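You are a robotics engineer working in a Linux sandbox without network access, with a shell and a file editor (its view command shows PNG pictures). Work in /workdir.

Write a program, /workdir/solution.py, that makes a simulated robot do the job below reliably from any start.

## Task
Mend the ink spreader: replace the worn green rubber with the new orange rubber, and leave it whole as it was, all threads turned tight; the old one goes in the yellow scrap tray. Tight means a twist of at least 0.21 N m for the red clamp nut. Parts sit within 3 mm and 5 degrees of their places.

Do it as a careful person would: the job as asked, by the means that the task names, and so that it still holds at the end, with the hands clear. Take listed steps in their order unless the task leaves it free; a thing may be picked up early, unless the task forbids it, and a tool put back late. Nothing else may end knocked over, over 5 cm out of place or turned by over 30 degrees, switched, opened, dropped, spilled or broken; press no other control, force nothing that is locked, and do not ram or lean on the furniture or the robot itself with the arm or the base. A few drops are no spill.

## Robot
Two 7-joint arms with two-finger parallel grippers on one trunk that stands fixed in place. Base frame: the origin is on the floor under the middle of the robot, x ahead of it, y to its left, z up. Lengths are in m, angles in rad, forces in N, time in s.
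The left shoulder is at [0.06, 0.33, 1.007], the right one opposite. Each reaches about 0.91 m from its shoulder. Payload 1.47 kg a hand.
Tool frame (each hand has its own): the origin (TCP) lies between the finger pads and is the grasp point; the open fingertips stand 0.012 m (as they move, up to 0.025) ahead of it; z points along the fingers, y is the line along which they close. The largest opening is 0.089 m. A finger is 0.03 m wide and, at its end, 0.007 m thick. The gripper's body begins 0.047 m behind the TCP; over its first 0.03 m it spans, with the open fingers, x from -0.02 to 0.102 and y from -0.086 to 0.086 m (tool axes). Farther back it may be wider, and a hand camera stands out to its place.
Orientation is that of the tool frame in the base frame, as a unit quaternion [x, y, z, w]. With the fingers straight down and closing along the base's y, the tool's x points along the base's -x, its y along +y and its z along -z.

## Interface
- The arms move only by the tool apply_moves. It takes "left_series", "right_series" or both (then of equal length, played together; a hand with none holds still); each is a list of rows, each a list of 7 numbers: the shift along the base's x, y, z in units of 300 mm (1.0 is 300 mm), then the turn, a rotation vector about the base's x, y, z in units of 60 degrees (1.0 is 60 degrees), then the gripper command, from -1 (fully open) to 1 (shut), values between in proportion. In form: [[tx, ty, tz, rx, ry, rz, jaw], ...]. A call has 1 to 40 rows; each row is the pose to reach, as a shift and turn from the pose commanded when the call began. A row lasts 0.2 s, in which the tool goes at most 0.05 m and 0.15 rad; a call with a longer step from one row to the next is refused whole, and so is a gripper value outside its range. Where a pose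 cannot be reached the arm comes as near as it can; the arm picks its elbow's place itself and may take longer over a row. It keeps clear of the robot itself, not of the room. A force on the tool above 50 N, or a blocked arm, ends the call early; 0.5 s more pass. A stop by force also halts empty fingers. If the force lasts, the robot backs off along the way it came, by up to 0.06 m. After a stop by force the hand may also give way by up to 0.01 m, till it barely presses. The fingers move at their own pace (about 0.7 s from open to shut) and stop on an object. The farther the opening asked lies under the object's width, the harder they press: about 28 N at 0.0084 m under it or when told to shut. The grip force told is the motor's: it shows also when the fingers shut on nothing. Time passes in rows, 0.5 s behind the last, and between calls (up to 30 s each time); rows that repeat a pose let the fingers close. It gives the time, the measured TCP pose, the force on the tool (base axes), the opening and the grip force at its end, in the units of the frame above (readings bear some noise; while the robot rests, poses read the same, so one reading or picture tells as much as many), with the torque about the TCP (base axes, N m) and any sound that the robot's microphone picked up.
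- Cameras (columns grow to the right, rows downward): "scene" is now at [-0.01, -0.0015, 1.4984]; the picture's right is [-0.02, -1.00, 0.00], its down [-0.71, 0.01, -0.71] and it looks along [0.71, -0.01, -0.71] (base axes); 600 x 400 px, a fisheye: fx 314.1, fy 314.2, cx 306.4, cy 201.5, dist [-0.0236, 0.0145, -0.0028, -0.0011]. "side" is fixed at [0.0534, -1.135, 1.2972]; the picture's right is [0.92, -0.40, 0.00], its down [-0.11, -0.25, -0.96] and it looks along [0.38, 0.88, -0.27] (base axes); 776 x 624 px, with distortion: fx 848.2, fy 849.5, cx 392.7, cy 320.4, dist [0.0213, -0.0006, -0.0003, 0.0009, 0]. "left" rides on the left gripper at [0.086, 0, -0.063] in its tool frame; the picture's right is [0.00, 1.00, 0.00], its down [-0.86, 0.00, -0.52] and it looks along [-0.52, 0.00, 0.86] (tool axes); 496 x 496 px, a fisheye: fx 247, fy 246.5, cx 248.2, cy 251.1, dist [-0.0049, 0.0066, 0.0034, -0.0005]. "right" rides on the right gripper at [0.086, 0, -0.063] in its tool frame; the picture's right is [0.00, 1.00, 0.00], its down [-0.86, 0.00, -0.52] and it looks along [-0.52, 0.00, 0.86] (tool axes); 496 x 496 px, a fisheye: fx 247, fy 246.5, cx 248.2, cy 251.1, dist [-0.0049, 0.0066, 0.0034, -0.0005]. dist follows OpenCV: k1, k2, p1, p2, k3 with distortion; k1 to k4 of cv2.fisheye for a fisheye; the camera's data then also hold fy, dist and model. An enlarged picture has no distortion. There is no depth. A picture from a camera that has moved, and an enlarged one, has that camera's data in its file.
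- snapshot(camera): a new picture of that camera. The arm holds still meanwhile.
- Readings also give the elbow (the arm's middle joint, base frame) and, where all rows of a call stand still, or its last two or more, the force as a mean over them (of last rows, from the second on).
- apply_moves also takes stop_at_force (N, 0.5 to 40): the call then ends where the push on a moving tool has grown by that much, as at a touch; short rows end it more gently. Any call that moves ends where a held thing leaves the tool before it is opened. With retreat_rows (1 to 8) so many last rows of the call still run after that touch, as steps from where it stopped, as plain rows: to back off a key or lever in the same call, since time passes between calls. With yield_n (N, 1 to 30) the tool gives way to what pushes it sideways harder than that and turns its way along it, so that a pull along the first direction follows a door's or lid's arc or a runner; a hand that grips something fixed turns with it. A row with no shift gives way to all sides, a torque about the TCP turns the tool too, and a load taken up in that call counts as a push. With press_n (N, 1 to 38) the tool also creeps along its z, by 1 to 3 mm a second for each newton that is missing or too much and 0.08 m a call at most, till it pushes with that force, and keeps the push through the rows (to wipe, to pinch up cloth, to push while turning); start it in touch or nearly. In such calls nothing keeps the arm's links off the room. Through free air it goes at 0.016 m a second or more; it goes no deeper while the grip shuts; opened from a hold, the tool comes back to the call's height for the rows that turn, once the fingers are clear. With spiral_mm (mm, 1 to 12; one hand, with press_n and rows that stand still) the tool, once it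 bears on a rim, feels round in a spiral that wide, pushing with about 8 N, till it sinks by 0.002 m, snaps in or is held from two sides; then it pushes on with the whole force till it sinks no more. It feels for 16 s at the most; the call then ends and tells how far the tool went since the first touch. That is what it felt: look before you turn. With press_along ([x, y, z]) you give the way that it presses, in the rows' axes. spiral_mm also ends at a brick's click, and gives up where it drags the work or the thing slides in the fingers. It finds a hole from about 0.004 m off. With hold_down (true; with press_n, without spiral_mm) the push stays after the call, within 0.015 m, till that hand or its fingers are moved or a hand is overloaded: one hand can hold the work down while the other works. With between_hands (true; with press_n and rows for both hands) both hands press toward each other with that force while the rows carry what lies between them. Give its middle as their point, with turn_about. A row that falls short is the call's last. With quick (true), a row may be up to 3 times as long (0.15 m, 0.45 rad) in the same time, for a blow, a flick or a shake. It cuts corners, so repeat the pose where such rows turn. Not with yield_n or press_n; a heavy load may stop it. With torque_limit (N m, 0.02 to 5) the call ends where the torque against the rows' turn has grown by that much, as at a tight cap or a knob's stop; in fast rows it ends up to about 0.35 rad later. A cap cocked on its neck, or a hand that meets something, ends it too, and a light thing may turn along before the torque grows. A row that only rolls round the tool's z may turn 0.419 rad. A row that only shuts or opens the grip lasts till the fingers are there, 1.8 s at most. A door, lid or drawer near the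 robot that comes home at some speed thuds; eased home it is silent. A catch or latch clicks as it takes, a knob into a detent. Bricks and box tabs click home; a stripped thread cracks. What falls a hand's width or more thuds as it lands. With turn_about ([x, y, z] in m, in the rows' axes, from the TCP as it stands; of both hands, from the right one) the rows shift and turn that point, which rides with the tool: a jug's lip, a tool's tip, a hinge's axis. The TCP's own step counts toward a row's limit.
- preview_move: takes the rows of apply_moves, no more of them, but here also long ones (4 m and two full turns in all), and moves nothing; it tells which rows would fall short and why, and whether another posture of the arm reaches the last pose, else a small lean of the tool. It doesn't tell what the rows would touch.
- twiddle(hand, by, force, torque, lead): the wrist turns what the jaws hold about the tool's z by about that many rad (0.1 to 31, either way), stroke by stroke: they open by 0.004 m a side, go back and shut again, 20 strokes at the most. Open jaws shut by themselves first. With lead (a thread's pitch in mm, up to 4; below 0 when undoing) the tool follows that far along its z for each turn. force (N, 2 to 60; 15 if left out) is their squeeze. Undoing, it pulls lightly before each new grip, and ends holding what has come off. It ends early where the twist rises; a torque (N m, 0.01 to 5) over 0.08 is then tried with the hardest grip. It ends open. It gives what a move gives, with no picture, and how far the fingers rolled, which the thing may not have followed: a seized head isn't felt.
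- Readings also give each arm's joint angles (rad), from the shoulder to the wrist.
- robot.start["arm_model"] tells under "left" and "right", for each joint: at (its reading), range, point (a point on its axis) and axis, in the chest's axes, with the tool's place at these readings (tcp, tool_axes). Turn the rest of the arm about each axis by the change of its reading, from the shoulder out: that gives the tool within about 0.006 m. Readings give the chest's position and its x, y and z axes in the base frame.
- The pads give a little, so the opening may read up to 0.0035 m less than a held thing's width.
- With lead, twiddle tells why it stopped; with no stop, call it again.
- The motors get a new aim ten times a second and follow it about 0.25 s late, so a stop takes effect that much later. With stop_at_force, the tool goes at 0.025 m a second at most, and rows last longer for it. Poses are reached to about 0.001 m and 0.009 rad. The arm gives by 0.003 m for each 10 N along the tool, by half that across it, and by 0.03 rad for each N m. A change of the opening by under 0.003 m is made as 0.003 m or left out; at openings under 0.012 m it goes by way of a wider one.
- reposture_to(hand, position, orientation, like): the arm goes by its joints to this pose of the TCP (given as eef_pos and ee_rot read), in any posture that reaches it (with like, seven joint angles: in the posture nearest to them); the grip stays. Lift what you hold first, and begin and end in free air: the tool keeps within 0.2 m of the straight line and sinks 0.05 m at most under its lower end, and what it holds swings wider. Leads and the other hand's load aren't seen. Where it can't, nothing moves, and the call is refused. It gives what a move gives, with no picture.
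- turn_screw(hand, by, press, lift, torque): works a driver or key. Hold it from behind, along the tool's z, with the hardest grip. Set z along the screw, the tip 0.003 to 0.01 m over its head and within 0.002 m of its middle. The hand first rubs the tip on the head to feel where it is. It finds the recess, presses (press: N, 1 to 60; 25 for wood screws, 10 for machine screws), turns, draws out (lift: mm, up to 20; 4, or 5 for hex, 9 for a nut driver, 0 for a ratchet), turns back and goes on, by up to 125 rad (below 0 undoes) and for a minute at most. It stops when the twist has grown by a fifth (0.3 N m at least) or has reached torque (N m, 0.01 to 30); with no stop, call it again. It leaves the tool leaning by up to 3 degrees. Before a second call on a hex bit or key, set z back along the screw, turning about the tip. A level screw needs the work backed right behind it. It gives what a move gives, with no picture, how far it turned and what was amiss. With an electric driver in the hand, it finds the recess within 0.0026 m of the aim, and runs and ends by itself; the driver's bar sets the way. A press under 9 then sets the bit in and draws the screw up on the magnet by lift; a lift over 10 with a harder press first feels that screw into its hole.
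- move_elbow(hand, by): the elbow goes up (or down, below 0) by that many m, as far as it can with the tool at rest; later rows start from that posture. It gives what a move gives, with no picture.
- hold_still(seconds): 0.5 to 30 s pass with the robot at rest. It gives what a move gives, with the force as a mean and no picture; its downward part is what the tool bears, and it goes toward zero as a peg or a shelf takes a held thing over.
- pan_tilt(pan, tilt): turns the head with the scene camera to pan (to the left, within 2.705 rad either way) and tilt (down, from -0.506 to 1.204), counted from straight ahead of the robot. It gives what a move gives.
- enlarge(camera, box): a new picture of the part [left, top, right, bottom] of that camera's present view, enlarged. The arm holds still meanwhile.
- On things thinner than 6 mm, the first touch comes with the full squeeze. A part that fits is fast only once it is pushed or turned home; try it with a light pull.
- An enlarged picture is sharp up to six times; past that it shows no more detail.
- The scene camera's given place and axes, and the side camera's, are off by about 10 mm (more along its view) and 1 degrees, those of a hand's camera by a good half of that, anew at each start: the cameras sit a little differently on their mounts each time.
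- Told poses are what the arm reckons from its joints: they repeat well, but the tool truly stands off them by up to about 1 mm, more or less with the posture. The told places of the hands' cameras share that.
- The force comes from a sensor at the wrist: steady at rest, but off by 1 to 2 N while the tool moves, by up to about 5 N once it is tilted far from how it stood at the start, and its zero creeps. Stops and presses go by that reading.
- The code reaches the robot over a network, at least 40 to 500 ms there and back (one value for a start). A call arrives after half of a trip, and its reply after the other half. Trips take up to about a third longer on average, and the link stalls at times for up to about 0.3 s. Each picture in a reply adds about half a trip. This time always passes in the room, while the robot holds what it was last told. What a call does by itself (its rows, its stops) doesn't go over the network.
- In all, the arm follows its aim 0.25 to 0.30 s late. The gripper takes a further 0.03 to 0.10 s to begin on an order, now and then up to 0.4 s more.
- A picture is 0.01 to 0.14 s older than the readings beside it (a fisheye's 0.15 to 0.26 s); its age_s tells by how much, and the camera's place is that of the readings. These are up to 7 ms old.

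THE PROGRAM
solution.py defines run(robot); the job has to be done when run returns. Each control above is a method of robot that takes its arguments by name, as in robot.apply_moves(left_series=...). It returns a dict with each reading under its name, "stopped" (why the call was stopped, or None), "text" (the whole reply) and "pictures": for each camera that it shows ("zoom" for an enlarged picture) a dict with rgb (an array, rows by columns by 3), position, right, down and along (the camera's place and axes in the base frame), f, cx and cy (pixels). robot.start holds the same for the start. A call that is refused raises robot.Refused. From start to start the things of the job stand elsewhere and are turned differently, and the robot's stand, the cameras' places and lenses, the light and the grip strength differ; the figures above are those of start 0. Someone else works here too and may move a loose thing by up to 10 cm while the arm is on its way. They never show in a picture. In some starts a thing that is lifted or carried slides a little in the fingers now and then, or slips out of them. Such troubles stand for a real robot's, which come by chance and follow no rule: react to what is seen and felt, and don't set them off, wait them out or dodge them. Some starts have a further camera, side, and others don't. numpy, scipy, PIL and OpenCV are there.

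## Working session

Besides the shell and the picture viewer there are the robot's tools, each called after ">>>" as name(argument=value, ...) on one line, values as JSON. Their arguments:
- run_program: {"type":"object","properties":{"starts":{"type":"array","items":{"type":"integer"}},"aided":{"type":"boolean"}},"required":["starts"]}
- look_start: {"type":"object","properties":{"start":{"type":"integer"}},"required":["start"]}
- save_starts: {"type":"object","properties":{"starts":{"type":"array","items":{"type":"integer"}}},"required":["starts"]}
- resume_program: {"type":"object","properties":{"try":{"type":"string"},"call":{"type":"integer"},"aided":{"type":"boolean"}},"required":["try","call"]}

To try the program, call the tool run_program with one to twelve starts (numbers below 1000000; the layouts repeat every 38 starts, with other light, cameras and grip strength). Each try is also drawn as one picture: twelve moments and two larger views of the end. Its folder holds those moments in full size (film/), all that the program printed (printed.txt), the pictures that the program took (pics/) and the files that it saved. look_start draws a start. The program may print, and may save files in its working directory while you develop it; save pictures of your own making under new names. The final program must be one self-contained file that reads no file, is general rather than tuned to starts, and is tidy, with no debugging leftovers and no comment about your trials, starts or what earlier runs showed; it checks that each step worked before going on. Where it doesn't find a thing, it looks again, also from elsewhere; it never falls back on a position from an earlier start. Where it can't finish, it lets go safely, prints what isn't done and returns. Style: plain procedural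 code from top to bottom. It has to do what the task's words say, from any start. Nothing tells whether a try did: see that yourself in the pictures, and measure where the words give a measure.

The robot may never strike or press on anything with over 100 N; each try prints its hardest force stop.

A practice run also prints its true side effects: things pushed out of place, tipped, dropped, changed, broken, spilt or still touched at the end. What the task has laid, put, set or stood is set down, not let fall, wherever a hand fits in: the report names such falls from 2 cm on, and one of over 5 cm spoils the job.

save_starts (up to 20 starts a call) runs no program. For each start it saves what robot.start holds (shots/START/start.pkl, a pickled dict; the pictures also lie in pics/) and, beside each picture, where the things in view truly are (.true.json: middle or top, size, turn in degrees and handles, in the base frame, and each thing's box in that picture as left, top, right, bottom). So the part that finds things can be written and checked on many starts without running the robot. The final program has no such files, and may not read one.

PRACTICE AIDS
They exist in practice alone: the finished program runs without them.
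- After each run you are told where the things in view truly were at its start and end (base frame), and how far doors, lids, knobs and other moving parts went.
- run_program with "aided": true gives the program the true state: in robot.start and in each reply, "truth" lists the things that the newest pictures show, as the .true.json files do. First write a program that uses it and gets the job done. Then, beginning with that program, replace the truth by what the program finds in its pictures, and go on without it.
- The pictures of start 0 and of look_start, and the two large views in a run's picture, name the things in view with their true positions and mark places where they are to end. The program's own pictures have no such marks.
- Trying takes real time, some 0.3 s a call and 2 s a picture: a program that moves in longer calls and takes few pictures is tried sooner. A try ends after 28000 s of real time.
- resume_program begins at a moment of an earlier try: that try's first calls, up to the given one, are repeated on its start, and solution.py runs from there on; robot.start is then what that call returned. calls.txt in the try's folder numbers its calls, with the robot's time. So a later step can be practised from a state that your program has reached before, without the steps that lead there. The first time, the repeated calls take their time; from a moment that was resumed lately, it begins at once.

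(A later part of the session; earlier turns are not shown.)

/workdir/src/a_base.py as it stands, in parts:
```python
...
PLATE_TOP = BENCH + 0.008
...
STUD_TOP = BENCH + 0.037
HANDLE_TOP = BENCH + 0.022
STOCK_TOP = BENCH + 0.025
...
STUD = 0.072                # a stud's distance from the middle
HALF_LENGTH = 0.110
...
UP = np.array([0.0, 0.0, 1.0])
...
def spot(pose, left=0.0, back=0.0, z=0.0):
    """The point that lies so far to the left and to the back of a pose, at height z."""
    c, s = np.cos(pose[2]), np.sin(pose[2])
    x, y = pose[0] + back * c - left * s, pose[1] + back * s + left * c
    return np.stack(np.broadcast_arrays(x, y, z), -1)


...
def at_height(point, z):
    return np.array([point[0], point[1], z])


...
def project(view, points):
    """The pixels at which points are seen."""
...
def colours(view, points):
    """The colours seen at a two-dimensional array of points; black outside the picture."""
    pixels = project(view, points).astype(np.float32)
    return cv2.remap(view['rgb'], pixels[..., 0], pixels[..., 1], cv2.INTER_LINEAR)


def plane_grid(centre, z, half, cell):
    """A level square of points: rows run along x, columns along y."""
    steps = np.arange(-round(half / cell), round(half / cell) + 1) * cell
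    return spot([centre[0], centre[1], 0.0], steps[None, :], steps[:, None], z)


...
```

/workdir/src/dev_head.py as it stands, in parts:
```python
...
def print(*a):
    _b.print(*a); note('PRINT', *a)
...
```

View /workdir/viz/m1.png

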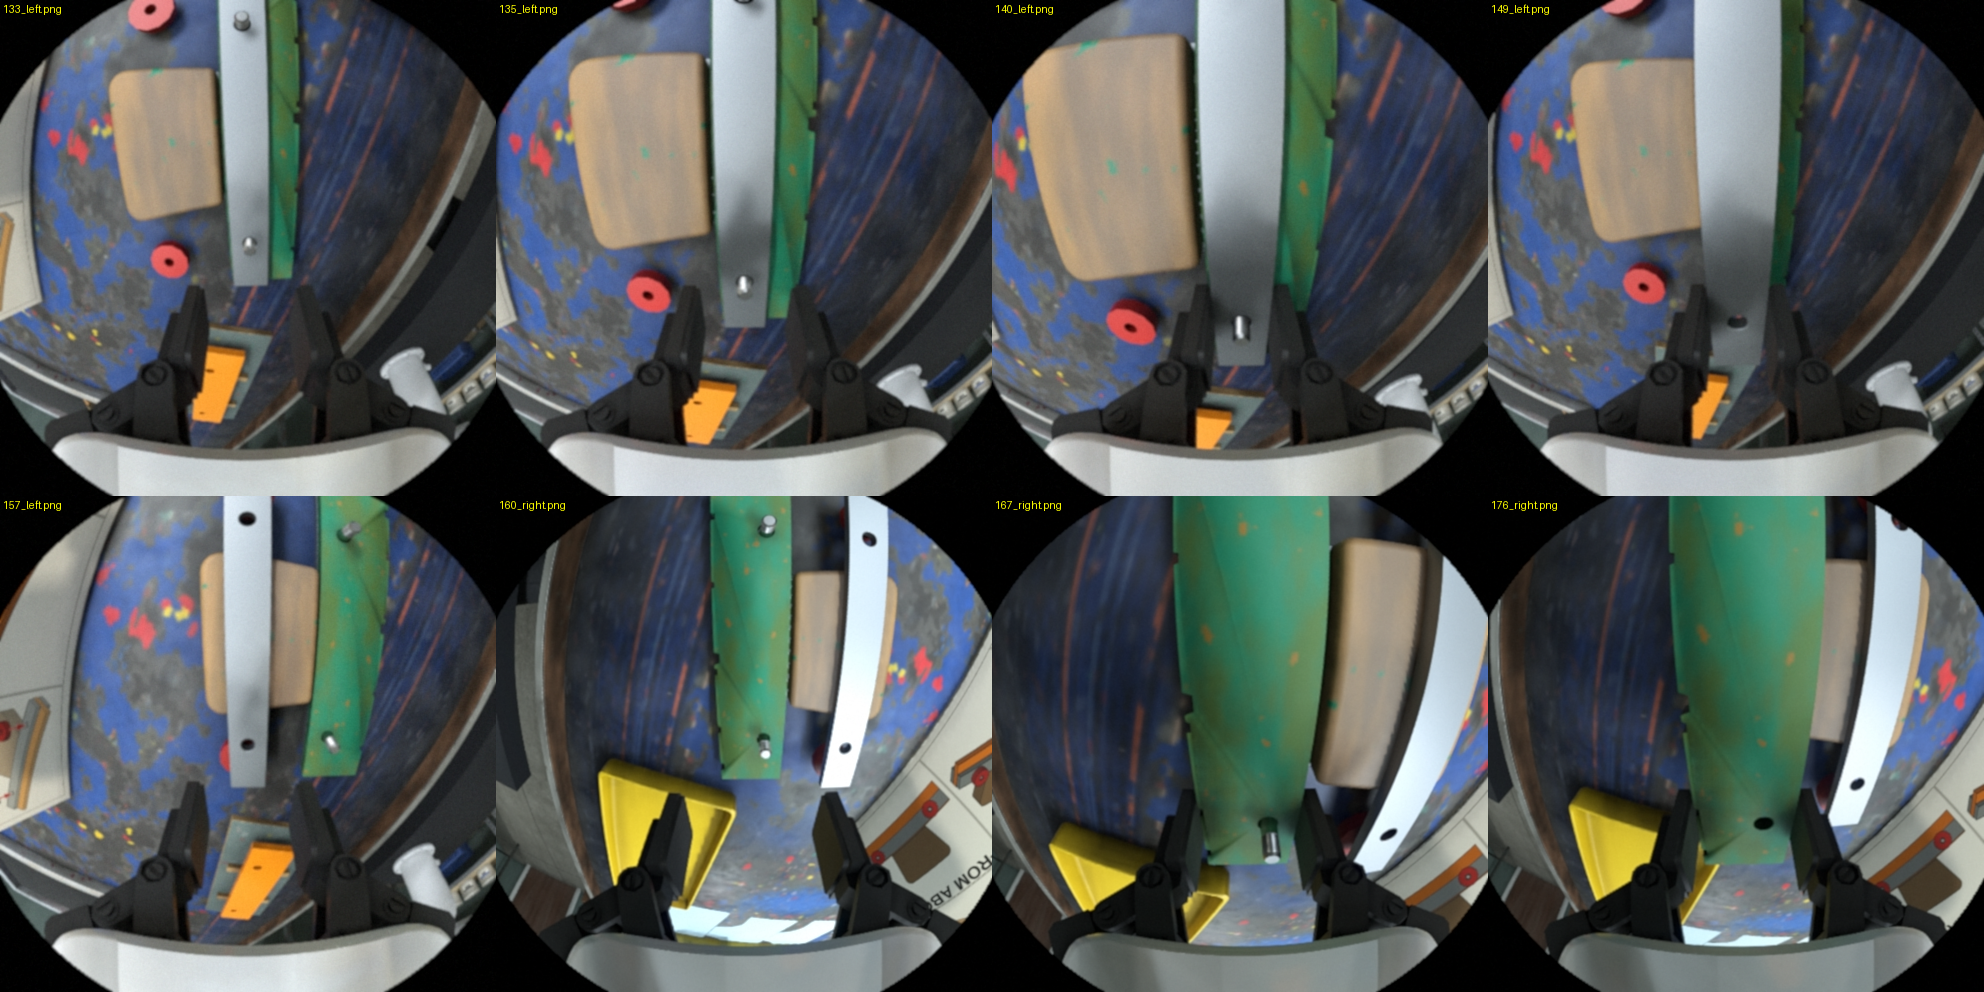

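View /workdir/viz/m2.png

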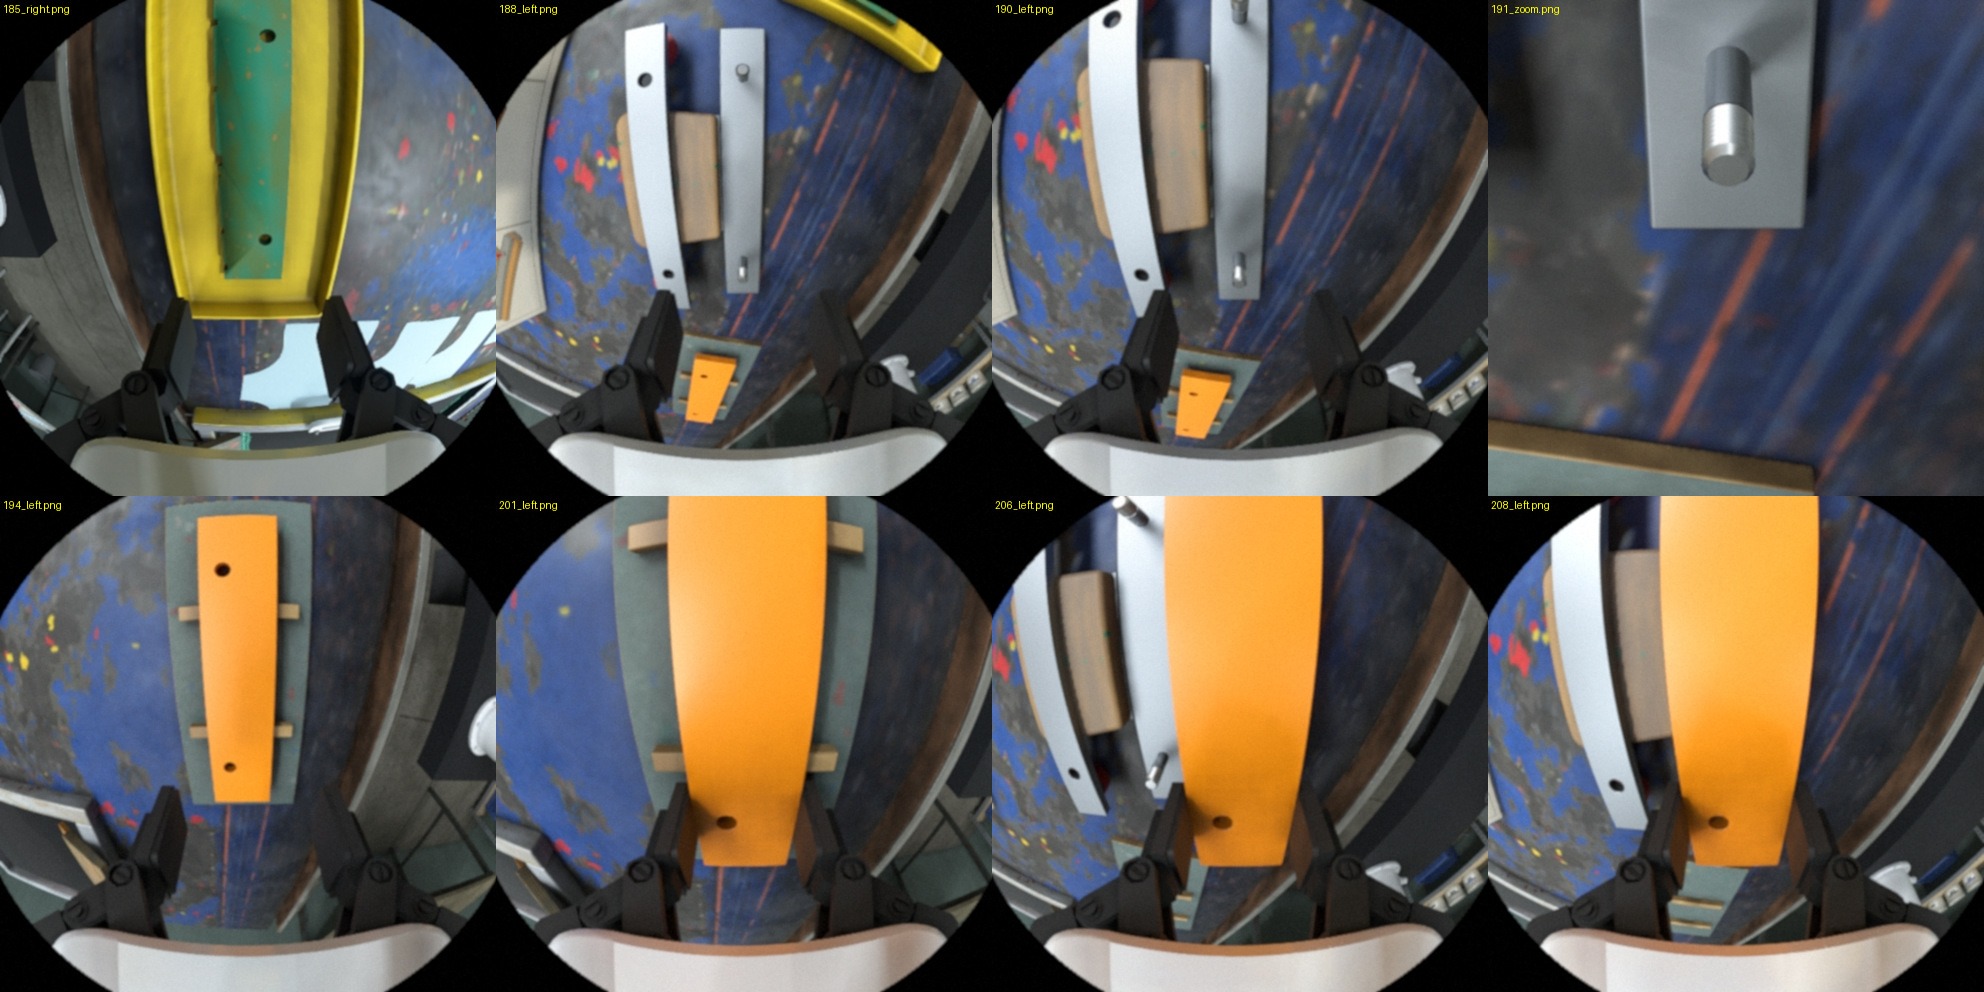

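```bash
cd /workdir; cat > lv.py <<'EOF'
import pickle, glob, os, numpy as np, cv2
from PIL import Image, ImageDraw
def load(run):
    vs = pickle.load(open(f'runs/{run}/views.pkl','rb'))
    fs = sorted([f for f in glob.glob(f'runs/{run}/pics/*.png') if not os.path.basename(f).startswith('000_')], key=lambda f:int(os.path.basename(f).split('_')[0]))
    fs = fs[len(fs)-len(vs):] if len(fs) > len(vs) else fs
    assert len(fs)==len(vs), (len(fs), len(vs))
    for v,f in zip(vs,fs):
        v['file']=f; v['rgb']=np.asarray(Image.open(f).convert('RGB'),np.float32)
    return vs
def tp(v,name,off=0.0):
    t=[t for t in (v.get('truth') or []) if t['name']==name]
    if not t: return None
    t=t[0]; y=np.radians(t['yaw']+90)
    return np.array([t['centre'][0]+off*np.cos(y),t['centre'][1]+off*np.sin(y),y]), t['centre'][2]
def sheet(ims,cols,out):
    h=max(i.shape[0] for i in ims); w=max(i.shape[1] for i in ims)
    rows=(len(ims)+cols-1)//cols; W=np.zeros((rows*h,min(cols,len(ims))*w,3),np.uint8)
    for k,i in enumerate(ims): W[k//cols*h:k//cols*h+i.shape[0],k%cols*w:k%cols*w+i.shape[1]]=np.clip(i,0,255)
    Image.fromarray(W).save(out)
EOF
cat > t1.py <<'EOF'
import sys; sys.path.insert(0,'src')
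from lv import *; from a_base import *
ims=[]
for run in ('009_start0','009_start5','009_start9'):
    vs=load(run)
    print(run,[ (i,os.path.basename(v['file'])[:-4]) for i,v in enumerate(vs)][22:])
    z=[i for i,v in enumerate(vs) if 'zoom' in v['file']][0]
    ims += [vs[i]['rgb'] for i in (z-2, z, z+1, z+5)]
sheet(ims,4,'viz/m1.png')
EOF
python3 t1.py
```

```text
009_start0 [(22, '100_left'), (23, '112_left'), (24, '122_left'), (25, '131_left'), (26, '133_left'), (27, '135_left'), (28, '140_left'), (29, '143_left'), (30, '146_left'), (31, '149_left'), (32, '150_side'), (33, '157_left'), (34, '160_right'), (35, '162_right'), (36, '167_right'), (37, '170_right'), (38, '173_right'), (39, '176_right'), (40, '177_side'), (41, '185_right'), (42, '188_left'), (43, '190_left'), (44, '191_zoom'), (45, '194_left'), (46, '197_left'), (47, '201_left'), (48, '204_left'), (49, '206_left'), (50, '208_left'), (51, '209_side')]
009_start5 [(22, '093_right'), (23, '101_right'), (24, '106_left'), (25, '110_left'), (26, '122_left'), (27, '132_left'), (28, '141_left'), (29, '143_left'), (30, '145_left'), (31, '150_left'), (32, '153_left'), (33, '156_left'), (34, '159_left'), (35, '160_side'), (36, '167_left'), (37, '170_right'), (38, '173_right'), (39, '177_right'), (40, '180_right'), (41, '183_right'), (42, '187_right'), (43, '188_side'), (44, '195_right'), (45, '199_left'), (46, '201_left'), (47, '202_zoom'), (48, '205_left'), (49, '207_left'), (50, '211_left'), (51, '215_left'), (52, '217_left'), (53, '219_left'), (54, '220_side')]
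009_start9 [(22, '104_left'), (23, '116_left'), (24, '126_left'), (25, '135_left'), (26, '137_left'), (27, '139_left'), (28, '144_left'), (29, '147_left'), (30, '150_left'), (31, '153_left'), (32, '154_side'), (33, '161_left'), (34, '164_right'), (35, '167_right'), (36, '171_right'), (37, '174_right'), (38, '177_right'), (39, '181_right'), (40, '182_side'), (41, '189_right'), (42, '193_left'), (43, '195_left'), (44, '196_zoom'), (45, '199_left'), (46, '201_left'), (47, '205_left'), (48, '209_left'), (49, '211_left'), (50, '213_left'), (51, '214_side')]
```

View /workdir/viz/m1.png

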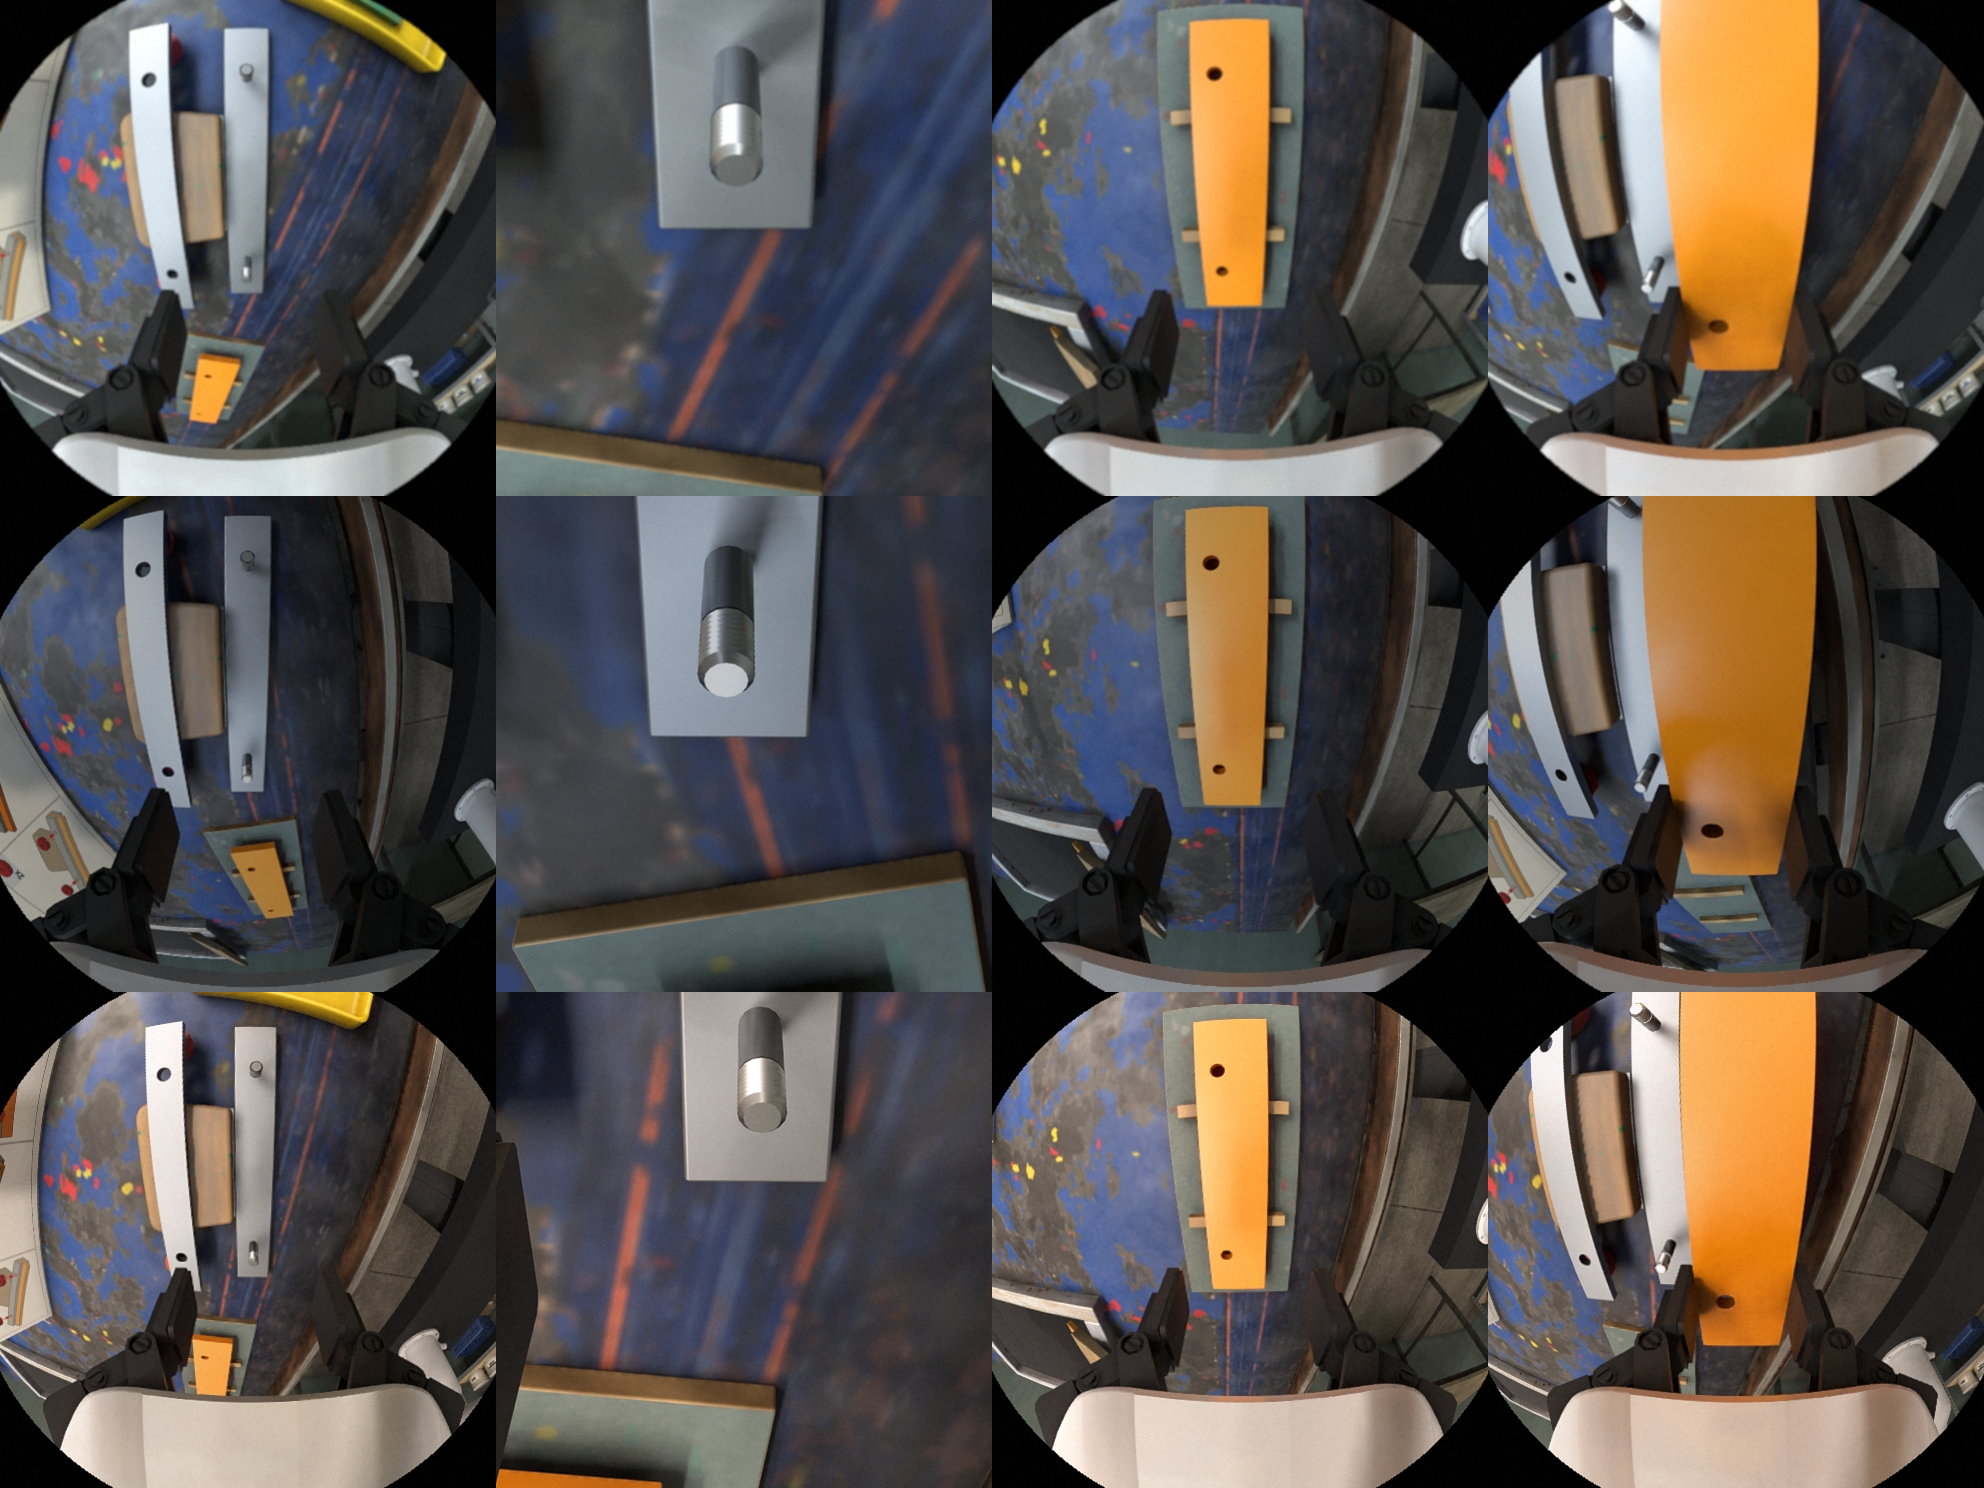

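```bash
cd /workdir; cat > src/a_edges.py <<'EOF'


# ---------------------------------------------------------------- outlines

def edge_map(view, grid, blur, faint):
    """The colour edges on a level grid, as complex numbers: strength (0 to 1) and twice the normal's angle."""
    shade = cv2.GaussianBlur(np.log(colours(view, grid) + 25), (0, 0), blur)
    slope = np.gradient(shade, axis=0) + 1j * np.gradient(shade, axis=1)
    return (slope ** 2).sum(-1) / ((abs(slope) ** 2).sum(-1) + faint ** 2)


def mean_over(image, offsets, weights, cell):
    """For each cell of a grid, the weighted mean of the image at the given offsets (m) from it."""
    steps = np.round(offsets[:, :2] / cell).astype(int)
    half = abs(steps).max()
    kernel = np.zeros((2 * half + 1, 2 * half + 1), np.float32)
    np.add.at(kernel, (steps[:, 0] + half, steps[:, 1] + half), weights / len(steps))
    return cv2.filter2D(image.astype(np.float32), -1, kernel, borderType=cv2.BORDER_CONSTANT)


def outline_score(edges, offsets, normals, cell):
    """For each cell of an edge map, how well an outline placed there lies along edges."""
    return (mean_over(edges.real, offsets, np.cos(2 * normals), cell)
            + mean_over(edges.imag, offsets, np.sin(2 * normals), cell))


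def strip_outline(strip):
    """Points round a strip's upper face and its holes: (left, back, normal's angle from the back)."""
    lengthwise = np.arange(-0.106, 0.107, 0.002)
    across = np.arange(strip['front'] + 0.003, strip['back'] - 0.002, 0.001)
    circle = np.linspace(0, 2 * np.pi, 20, endpoint=False)
    parts = [(lengthwise, strip['front'], np.pi), (lengthwise, strip['back'], 0.0),
             (HALF_LENGTH, across, np.pi / 2), (-HALF_LENGTH, across, -np.pi / 2)]
    parts += [(end * STUD + HOLE * np.sin(circle), HOLE * np.cos(circle), circle) for end in strip['holes']]
    return np.concatenate([np.stack(np.broadcast_arrays(*part)) for part in parts], axis=1)


def in_picture(view, points):
    pixels = project(view, points)
    size = np.array(view['rgb'].shape[1::-1])
    inside = ((pixels > 3) & (pixels < size - 4)).all(-1)
    return inside & (np.linalg.norm(pixels - size / 2, axis=-1) < (0.55 * size[0] if view['dist'] else np.inf))


def fit_strip(view, strip, lie, looseness, reaches=(0.004, 0.002, 0.001, 0.001)):
    """Pull a strip's outline onto the edges seen.

    lie is [x, y, yaw, height of the upper face, its rise per m to the left]; looseness is how far
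    the last two may be off. Returns the better lie and the share of the outline that was found.
    """
    left, back, normal = strip_outline(strip)
    prior = np.array(lie, float)
    lie = prior.copy()
    for reach in reaches:
        points = spot(lie, left, back, lie[3] + lie[4] * left)
        normals = spot([0, 0, lie[2]], np.sin(normal), np.cos(normal))
        offsets = np.linspace(-1, 1, 41) * (reach + 0.0005)
        shade = np.sqrt(colours(view, points[:, None] + normals[:, None] * offsets[:, None]))
        slope = np.linalg.norm(np.gradient(shade, offsets, axis=1), axis=-1)
        slope = cv2.GaussianBlur(slope, (0, 0), 0.0003 / (offsets[1] - offsets[0]), sigmaY=0.01)
        peak = slope.argmax(1)
        seen = in_picture(view, points)
        found = seen & (peak > 0) & (peak < 40) & (slope.max(1) > 300)
        if found.sum() < 30:
            return lie, 0.0
        edge = project(view, points + normals * offsets[peak][:, None])
        tangent = project(view, points + np.cross(normals, UP) * 0.001) - project(view, points)
        across = tangent[:, ::-1] * [1, -1] / np.linalg.norm(tangent, axis=1)[:, None]

        def misfit(guess):
            pixels = project(view, spot(guess, left, back, guess[3] + guess[4] * left))
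            return np.r_[((pixels - edge) * across).sum(1)[found], (guess - prior)[3:] / looseness]

        fit = least_squares(misfit, lie, x_scale=0.001, loss='cauchy', f_scale=0.5)
        lie = fit.x
    return lie, float((abs(fit.fun[:-2]) < 1.0).sum() / max(seen.sum(), 1))
EOF
cat > t2.py <<'EOF'
import sys; sys.path.insert(0,'src')
from lv import *
exec(open('src/a_base.py').read()+open('src/a_edges.py').read())
HOLE=0.00475
def prof(v, lie, left, back, nl, nb, reach=0.003):
    pts=spot(lie,left,back,lie[3]); n=spot([0,0,lie[2]],nl,nb)*np.ones_like(pts)
    off=np.linspace(-reach,reach,121)
    sh=np.sqrt(colours(v,pts[:,None]+n[:,None]*off[:,None]))
    sl=np.linalg.norm(np.gradient(sh,off,axis=1),axis=-1); sl=cv2.GaussianBlur(sl,(0,0),5,sigmaY=.01)
    return np.median(off[sl.argmax(1)])*1000
for run in ('009_start0','009_start5','009_start9'):
    vs=load(run)
    z=[i for i,v in enumerate(vs) if 'zoom' in v['file']][0]
    print(run)
    for i,name,strip,off,zt in ((z-2,'spreader holder',dict(front=-.0155,back=.0155,holes=()),None,PLATE_TOP),(z-1,'spreader holder',dict(front=-.0155,back=.0155,holes=()),None,PLATE_TOP),
         (z+1,'new orange rubber',dict(front=-.033,back=.015,holes=(-1,1)),.009,STOCK_TOP),(z+2,'new orange rubber',dict(front=-.033,back=.015,holes=(-1,1)),.009,STOCK_TOP),(z+3,'new orange rubber',dict(front=-.033,back=.015,holes=(-1,1)),.009,STOCK_TOP),
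         (z-11,'clamp bar',dict(front=-.013,back=.013,holes=(-1,1)),0,HANDLE_TOP+.008),(z-2,'clamp bar',dict(front=-.013,back=.013,holes=(-1,1)),0,HANDLE_TOP+.008)):
        v=vs[i]
        if off is None: p=tp(vs[z-9],'worn green rubber',.009)[0]
        else: p=tp(v,name,off)[0]
        for loose in ([1e-5,1e-4],[.01,.1]):
            lie,q=fit_strip(v,strip,[*p,zt,0],np.array(loose))
            L=np.linspace(-.06,.1,60); A=np.linspace(strip['front']+.004,strip['back']-.004,12); c=np.linspace(0,2*np.pi,24)
            dims=[prof(v,lie,L,strip['front'],0,-1),prof(v,lie,L,strip['back'],0,1),prof(v,lie,.11,A,1,0),prof(v,lie,-.11,A,-1,0)]+[prof(v,lie,e*STUD+HOLE*np.sin(c),HOLE*np.cos(c),np.sin(c),np.cos(c),.0015) for e in strip['holes']]
            print(f'{name[:10]:10s} {i}', np.round((lie[:2]-p[:2])*1000,2), 'yaw %.2f dz %.2f pitch %.2f q %.2f'%(np.degrees(lie[2]),(lie[3]-zt)*1000,np.degrees(lie[4]),q), np.round(lie[:2]*1000,2), np.round(dims,2))
EOF
python3 t2.py
```

```text
009_start0Traceback (most recent call last):
  File "/workdir/t2.py", line 22, in <module>
    lie,q=fit_strip(v,strip,[*p,zt,0],np.array(loose))
          ~~~~~~~~~^^^^^^^^^^^^^^^^^^^^^^^^^^^^^^^^^^^
  File "<string>", line 391, in fit_strip
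  File "<string>", line 371, in in_picture
ValueError: The truth value of an array with more than one element is ambiguous. Use a.any() or a.all()
```

```bash
cd /workdir; sed -i "s/(0.55 \* size\[0\] if view\['dist'\] else np.inf)/(np.inf if view['dist'] is None else 0.55 * size[0])/" src/a_edges.py; python3 t2.py
```

```text
009_start0
spreader h 42 [0.32 0.9 ] yaw 19.12 dz -0.00 pitch -0.00 q 0.68 [589.83 -21.17] [-0.15 -0.37  0.03  0.  ]
spreader h 42 [ 1.01 -1.87] yaw 18.96 dz -2.36 pitch 2.73 q 0.81 [590.52 -23.94] [-0.15 -0.2   3.   -1.9 ]
spreader h 43 [0.12 0.75] yaw 19.13 dz -0.00 pitch -0.00 q 0.57 [589.63 -21.32] [ 0.   -1.2   0.08 -3.  ]
spreader h 43 [-1.81  4.31] yaw 18.99 dz -6.04 pitch 0.84 q 1.00 [587.7  -17.76] [ 0.05 -0.03  1.6  -3.  ]
new orange 45 [-0.33  0.14] yaw 5.76 dz 0.00 pitch 0.00 q 0.79 [550.62 290.08] [ 0.7   0.2   1.55  0.1  -0.68 -0.94]
new orange 45 [-0.68  1.11] yaw 5.80 dz 1.67 pitch -0.49 q 0.90 [550.27 291.06] [ 0.23  0.2  -1.02  0.4  -0.88 -1.22]
new orange 46 [-0.54  0.22] yaw 5.74 dz 0.00 pitch 0.00 q 0.96 [550.42 290.16] [ 0.25  0.2   0.25 -3.   -1.5  -0.57]
new orange 46 [-0.44 -0.69] yaw 5.73 dz 0.86 pitch -0.00 q 0.97 [550.51 289.26] [ 0.    0.    0.15 -3.   -1.5  -0.59]
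new orange 47 [0.69 0.48] yaw 5.89 dz -0.00 pitch 0.00 q 0.58 [550.64 290.42] [ 0.   -1.55  0.1  -3.   -1.5  -0.96]
new orange 47 [-0.51  4.02] yaw 5.86 dz -2.51 pitch 0.15 q 0.89 [549.44 293.96] [ 0.    0.    0.68 -3.   -1.5  -0.59]
clamp bar  33 [ 0.33 -0.29] yaw 19.09 dz 0.00 pitch 0.00 q 0.87 [646.33  -2.29] [ 0.15  0.13  0.35 -3.   -0.65 -0.82]
clamp bar  33 [0.21 0.07] yaw 19.12 dz 1.35 pitch -0.68 q 0.89 [646.21  -1.93] [ 0.03  0.05 -1.2  -3.   -0.68 -0.84]
clamp bar  42 [-0.12  1.22] yaw 19.11 dz 0.00 pitch 0.00 q 0.86 [645.88  -1.78] [ 0.25  0.48  0.35 -0.03 -0.32 -1.26]
clamp bar  42 [-1.11  2.47] yaw 18.70 dz 1.46 pitch -1.23 q 0.82 [ 6.4489e+02 -5.3000e-01] [ 0.25  0.25 -1.72  0.95 -0.56 -1.05]
009_start5
spreader h 45 [0.03 0.48] yaw -13.52 dz -0.00 pitch -0.00 q 0.71 [517.79 -56.54] [ 0.05 -1.65 -0.55 -0.2 ]
spreader h 45 [1.37 9.58] yaw -13.38 dz -9.36 pitch -0.86 q 0.88 [519.14 -47.44] [-0.05  0.08 -1.45  0.15]
spreader h 46 [-0.31 -0.21] yaw -13.57 dz -0.00 pitch 0.00 q 0.58 [517.46 -57.24] [ 0.   -1.6  -0.03 -3.  ]
spreader h 46 [0.94 7.9 ] yaw -13.45 dz -6.72 pitch -1.09 q 1.00 [518.71 -49.12] [-0.05 -0.05 -1.98 -3.  ]
new orange 48 [-0.22  0.06] yaw -0.05 dz 0.00 pitch 0.00 q 0.98 [560.78 229.06] [ 0.2   0.18  0.78  0.05 -0.27 -0.54]
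new orange 48 [-0.24  0.03] yaw -0.06 dz 0.34 pitch 0.08 q 0.98 [560.76 229.03] [ 0.15  0.13  0.58 -0.18 -0.25 -0.57]
new orange 49 [-0.41  0.63] yaw -0.06 dz 0.00 pitch 0.00 q 0.99 [560.59 229.63] [ 0.2   0.15  0.08 -3.   -1.5  -0.22]
new orange 49 [-0.45 -0.42] yaw -0.06 dz 0.68 pitch 0.13 q 1.00 [560.55 228.58] [ 0.    0.    0.28 -3.   -1.5  -0.31]
new orange 50 [0.22 0.59] yaw 0.07 dz 0.00 pitch 0.00 q 0.59 [561.22 229.59] [-0.03 -1.65  0.08 -3.   -1.5  -0.57]
new orange 50 [-0.52  3.81] yaw -0.00 dz -2.43 pitch 0.30 q 0.88 [560.48 232.81] [ 0.    0.    1.13 -3.   -1.5  -0.1 ]
clamp bar  36 [-0.1   0.23] yaw -13.21 dz -0.00 pitch -0.00 q 1.00 [576.9  -70.77] [ 0.   0.  -0.1 -3.  -0.2 -0.5]
clamp bar  36 [-0.06  0.41] yaw -13.21 dz -0.03 pitch -0.15 q 1.00 [576.94 -70.59] [ 0.    0.   -0.25 -3.   -0.19 -0.49]
clamp bar  45 [-0.89  0.44] yaw -13.36 dz -0.00 pitch 0.00 q 0.94 [576.11 -70.56] [ 0.1   0.1   0.07 -0.18 -0.14 -0.56]
clamp bar  45 [-0.88  0.39] yaw -13.33 dz -0.07 pitch 0.04 q 0.94 [576.12 -70.61] [ 0.1   0.13 -0.07 -0.2  -0.11 -0.56]
009_start9
spreader h 42 [0.17 0.09] yaw 10.54 dz -0.00 pitch -0.00 q 0.67 [590.01 -30.19] [-0.03 -1.45 -0.45 -0.18]
spreader h 42 [ 0.54 -4.34] yaw 10.10 dz -4.24 pitch 4.73 q 0.80 [590.37 -34.62] [ 0.03 -0.6  -0.25 -3.  ]
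spreader h 43 [ 0.38 -0.57] yaw 10.54 dz -0.00 pitch -0.00 q 0.60 [590.21 -30.85] [ 0.   -1.63 -0.1  -3.  ]
spreader h 43 [-1.82  5.81] yaw 10.51 dz -8.44 pitch 0.28 q 1.00 [588.01 -24.48] [ 0.   -0.05  0.38 -3.  ]
new orange 45 [-0.66  0.84] yaw 3.68 dz -0.00 pitch 0.00 q 0.99 [599.31 281.46] [ 0.18  0.1  -0.1  -0.15 -0.25 -0.62]
new orange 45 [-0.65  0.67] yaw 3.68 dz -0.19 pitch 0.18 q 0.99 [599.33 281.3 ] [ 0.18  0.15  0.23 -0.25 -0.19 -0.56]
new orange 46 [-0.62  1.44] yaw 3.69 dz 0.00 pitch 0.00 q 0.93 [599.35 282.07] [ 0.    0.    0.28 -3.    0.08 -0.42]
new orange 46 [-0.55  0.22] yaw 3.69 dz -0.01 pitch 0.63 q 0.99 [599.43 280.85] [ 0.    0.    1.53 -3.    0.09 -0.38]
new orange 47 [-0.06  0.79] yaw 3.42 dz 0.00 pitch 0.00 q 0.59 [600.92 281.42] [ 0.   -1.75  0.03 -3.   -1.5  -0.68]
new orange 47 [-1.28  4.33] yaw 3.32 dz -3.33 pitch 0.41 q 0.91 [599.7  284.96] [ 0.    0.    1.23 -3.   -1.5  -0.02]
clamp bar  33 [-1.08 -0.57] yaw 10.30 dz -0.00 pitch -0.00 q 0.99 [648.92 -19.57] [-0.05 -0.05 -0.2  -3.   -0.07 -0.4 ]
clamp bar  33 [-1.09 -0.49] yaw 10.30 dz -0.45 pitch 0.08 q 1.00 [648.91 -19.49] [ 0.   -0.05  0.1  -3.   -0.1  -0.37]
clamp bar  42 [-0.25 -0.47] yaw 10.24 dz -0.00 pitch 0.00 q 0.93 [648.75 -19.47] [ 0.1   0.15 -0.18 -0.15  0.04 -0.75]
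clamp bar  42 [-0.18 -0.57] yaw 10.29 dz -0.15 pitch 0.15 q 0.93 [648.82 -19.57] [ 0.1   0.15  0.08 -0.2   0.   -0.7 ]
```

```bash
cd /workdir; cat >> src/a_edges.py <<'EOF'


def stud_tip(view, guess, reach):
    """The middle of a stud's tip, from its flat end, its chamfer and its flanks: (point, score)."""
    cell = 0.0001
    guess = at_height(guess, STUD_TOP)
    sight = (guess - view['place']) / (view['place'][2] - STUD_TOP)
    away = np.arctan2(sight[1], sight[0])
    circle = np.linspace(-np.pi, np.pi, 72, endpoint=False)
    depths = np.linspace(CHAMFER, 0.009, 12)
    rim = abs(circle) < np.arccos(min(1.0, np.hypot(*sight[:2]) * 0.9)) + 0.3
    parts = [(circle, STUD_RADIUS - CHAMFER, 0.0), (circle[abs(abs(circle) - np.pi / 2) < 0.5], STUD_RADIUS, CHAMFER),
             (np.pi / 2, STUD_RADIUS, depths), (-np.pi / 2, STUD_RADIUS, depths)]
    angle, radius, depth = np.concatenate([np.stack(np.broadcast_arrays(*part)) for part in parts], axis=1)
    points = spot([*guess[:2], away], radius * np.sin(angle), radius * np.cos(angle), STUD_TOP - depth)
    rays = points - view['place']
    offsets = view['place'] + rays * ((STUD_TOP - view['place'][2]) / rays[:, 2:]) - guess
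    grid = plane_grid(guess, STUD_TOP, reach + 0.016, cell)
    score = outline_score(edge_map(view, grid, 1.5, 0.03), offsets, angle + away, cell)
    score[np.linalg.norm(grid - guess, axis=-1) > reach] = -1
    peak = np.unravel_index(score.argmax(), score.shape)
    return grid[peak], float(score[peak]), offsets, score
EOF
cat > t3.py <<'EOF'
import sys; sys.path.insert(0,'src')
from lv import *
exec(open('src/a_base.py').read()+open('src/a_edges.py').read())
HOLE=0.0045; STUD_RADIUS=0.004; CHAMFER=0.0009
PL=dict(front=-.015,back=.015,holes=())
ims=[]
for run in ('009_start0','009_start5','009_start9'):
    vs=load(run)
    z=[i for i,v in enumerate(vs) if 'zoom' in v['file']][0]
    p=tp(vs[z-9],'worn green rubber',.009)[0]
    lie,q=fit_strip(vs[z-2],PL,[*p,PLATE_TOP,0],np.array([1e-5,1e-4])); print(run,lie,q)
    for i,e in ((z,1),(z-1,1),(z-2,1),(z-2,-1),(z+5,1),(z+5,-1)):
        v=vs[i]; g=spot(lie,e*STUD,0,STUD_TOP)
        pt,sc,off,S=stud_tip(v,g,0.004)
        d=pt-g; c,s=np.cos(lie[2]),np.sin(lie[2])
        print(i,e,'back %.2f left %.2f'%((d[0]*c+d[1]*s)*1000,(-d[0]*s+d[1]*c)*1000),round(sc,2))
        G=plane_grid(pt,STUD_TOP,0.012,0.00007); im=colours(v,G).copy()
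        for o in off: cv2.circle(im,(int(round(171+o[1]/.00007)),int(round(171+o[0]/.00007))),1,(255,0,0),-1)
        ims.append(im)
sheet(ims,6,'viz/m1.png')
EOF
python3 t3.py
```

```text
009_start0 [ 5.89466177e-01 -2.12914369e-02  3.32368937e-01  8.57999934e-01
  4.72008507e-07] 0.9507575757575758
44 1 back -0.95 left 0.33 0.58
43 1 back 0.00 left 0.32 0.19
42 1 back 2.24 left -3.31 0.14
42 -1 back -0.16 left -0.47 0.51
49 1 back -0.54 left -0.03 0.57
49 -1 back -0.98 left 0.23 0.71
009_start5 [ 5.17028895e-01 -5.63492951e-02 -2.33569630e-01  8.57998811e-01
 -2.64502430e-06] 0.928030303030303
47 1 back -0.48 left 0.30 0.89
46 1 back -0.07 left -0.12 0.67
45 1 back -0.15 left -0.65 0.4
45 -1 back -0.13 left -0.34 0.64
52 1 back -0.05 left -0.22 0.71
52 -1 back 1.79 left 1.97 0.11
009_start9 [ 5.89334634e-01 -3.03339445e-02  1.82741666e-01  8.57999253e-01
 -7.40347629e-07] 0.928030303030303
44 1 back -0.51 left -0.01 0.71
43 1 back 0.08 left -0.12 0.41
42 1 back 0.30 left -0.56 0.27
42 -1 back -0.15 left -0.28 0.82
49 1 back -0.27 left -0.36 0.62
49 -1 back -0.48 left -0.42 0.75
```

View /workdir/viz/m1.png

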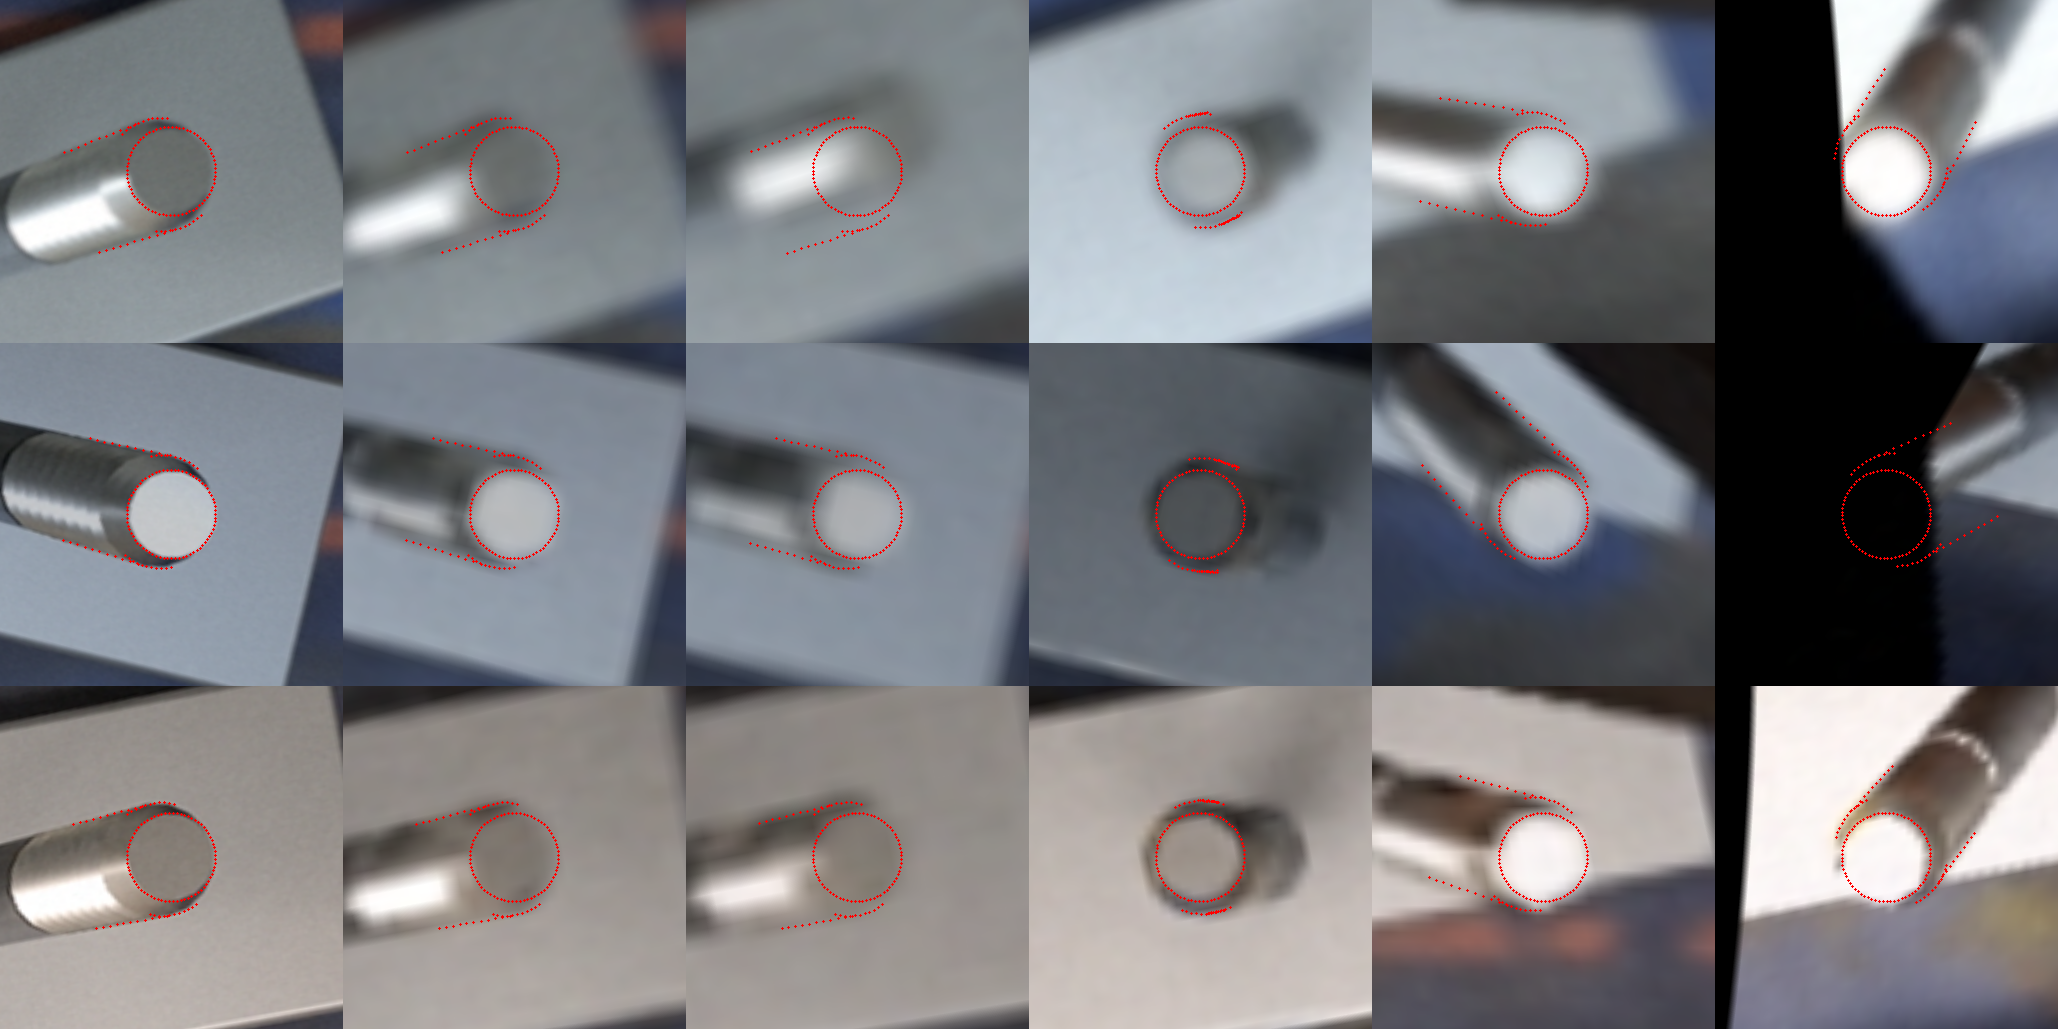

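```bash
cd /workdir; cat runs/009_start0/pics/190_left.json; echo; cat runs/009_start0/pics/191_zoom.json; echo; cat runs/009_start0/calls.txt | sed -n 186,194p; grep -n "enlar" runs/009_start0/log.txt
```

```text
{"position": [0.5943, -0.0391, 0.9975], "right": [-0.945, -0.3271, -0.0032], "down": [-0.2814, 0.8079, 0.5177], "along": [-0.1667, 0.4902, -0.8555], "f": 247.0, "cx": 248.2, "cy": 251.1, "fy": 246.5, "dist": [-0.0049, 0.0066, 0.0034, -0.0005], "model": "fisheye", "age_s": 0.183}
{"position": [0.5944, -0.039, 0.9974], "right": [-0.945, -0.3273, -0.0031], "down": [-0.2815, 0.8078, 0.5178], "along": [-0.167, 0.4902, -0.8555], "f": 932.5, "cx": 240.0, "cy": 43.4, "age_s": 0.17}
203:161 enlar look<look<_run_module_as_main pic44
```

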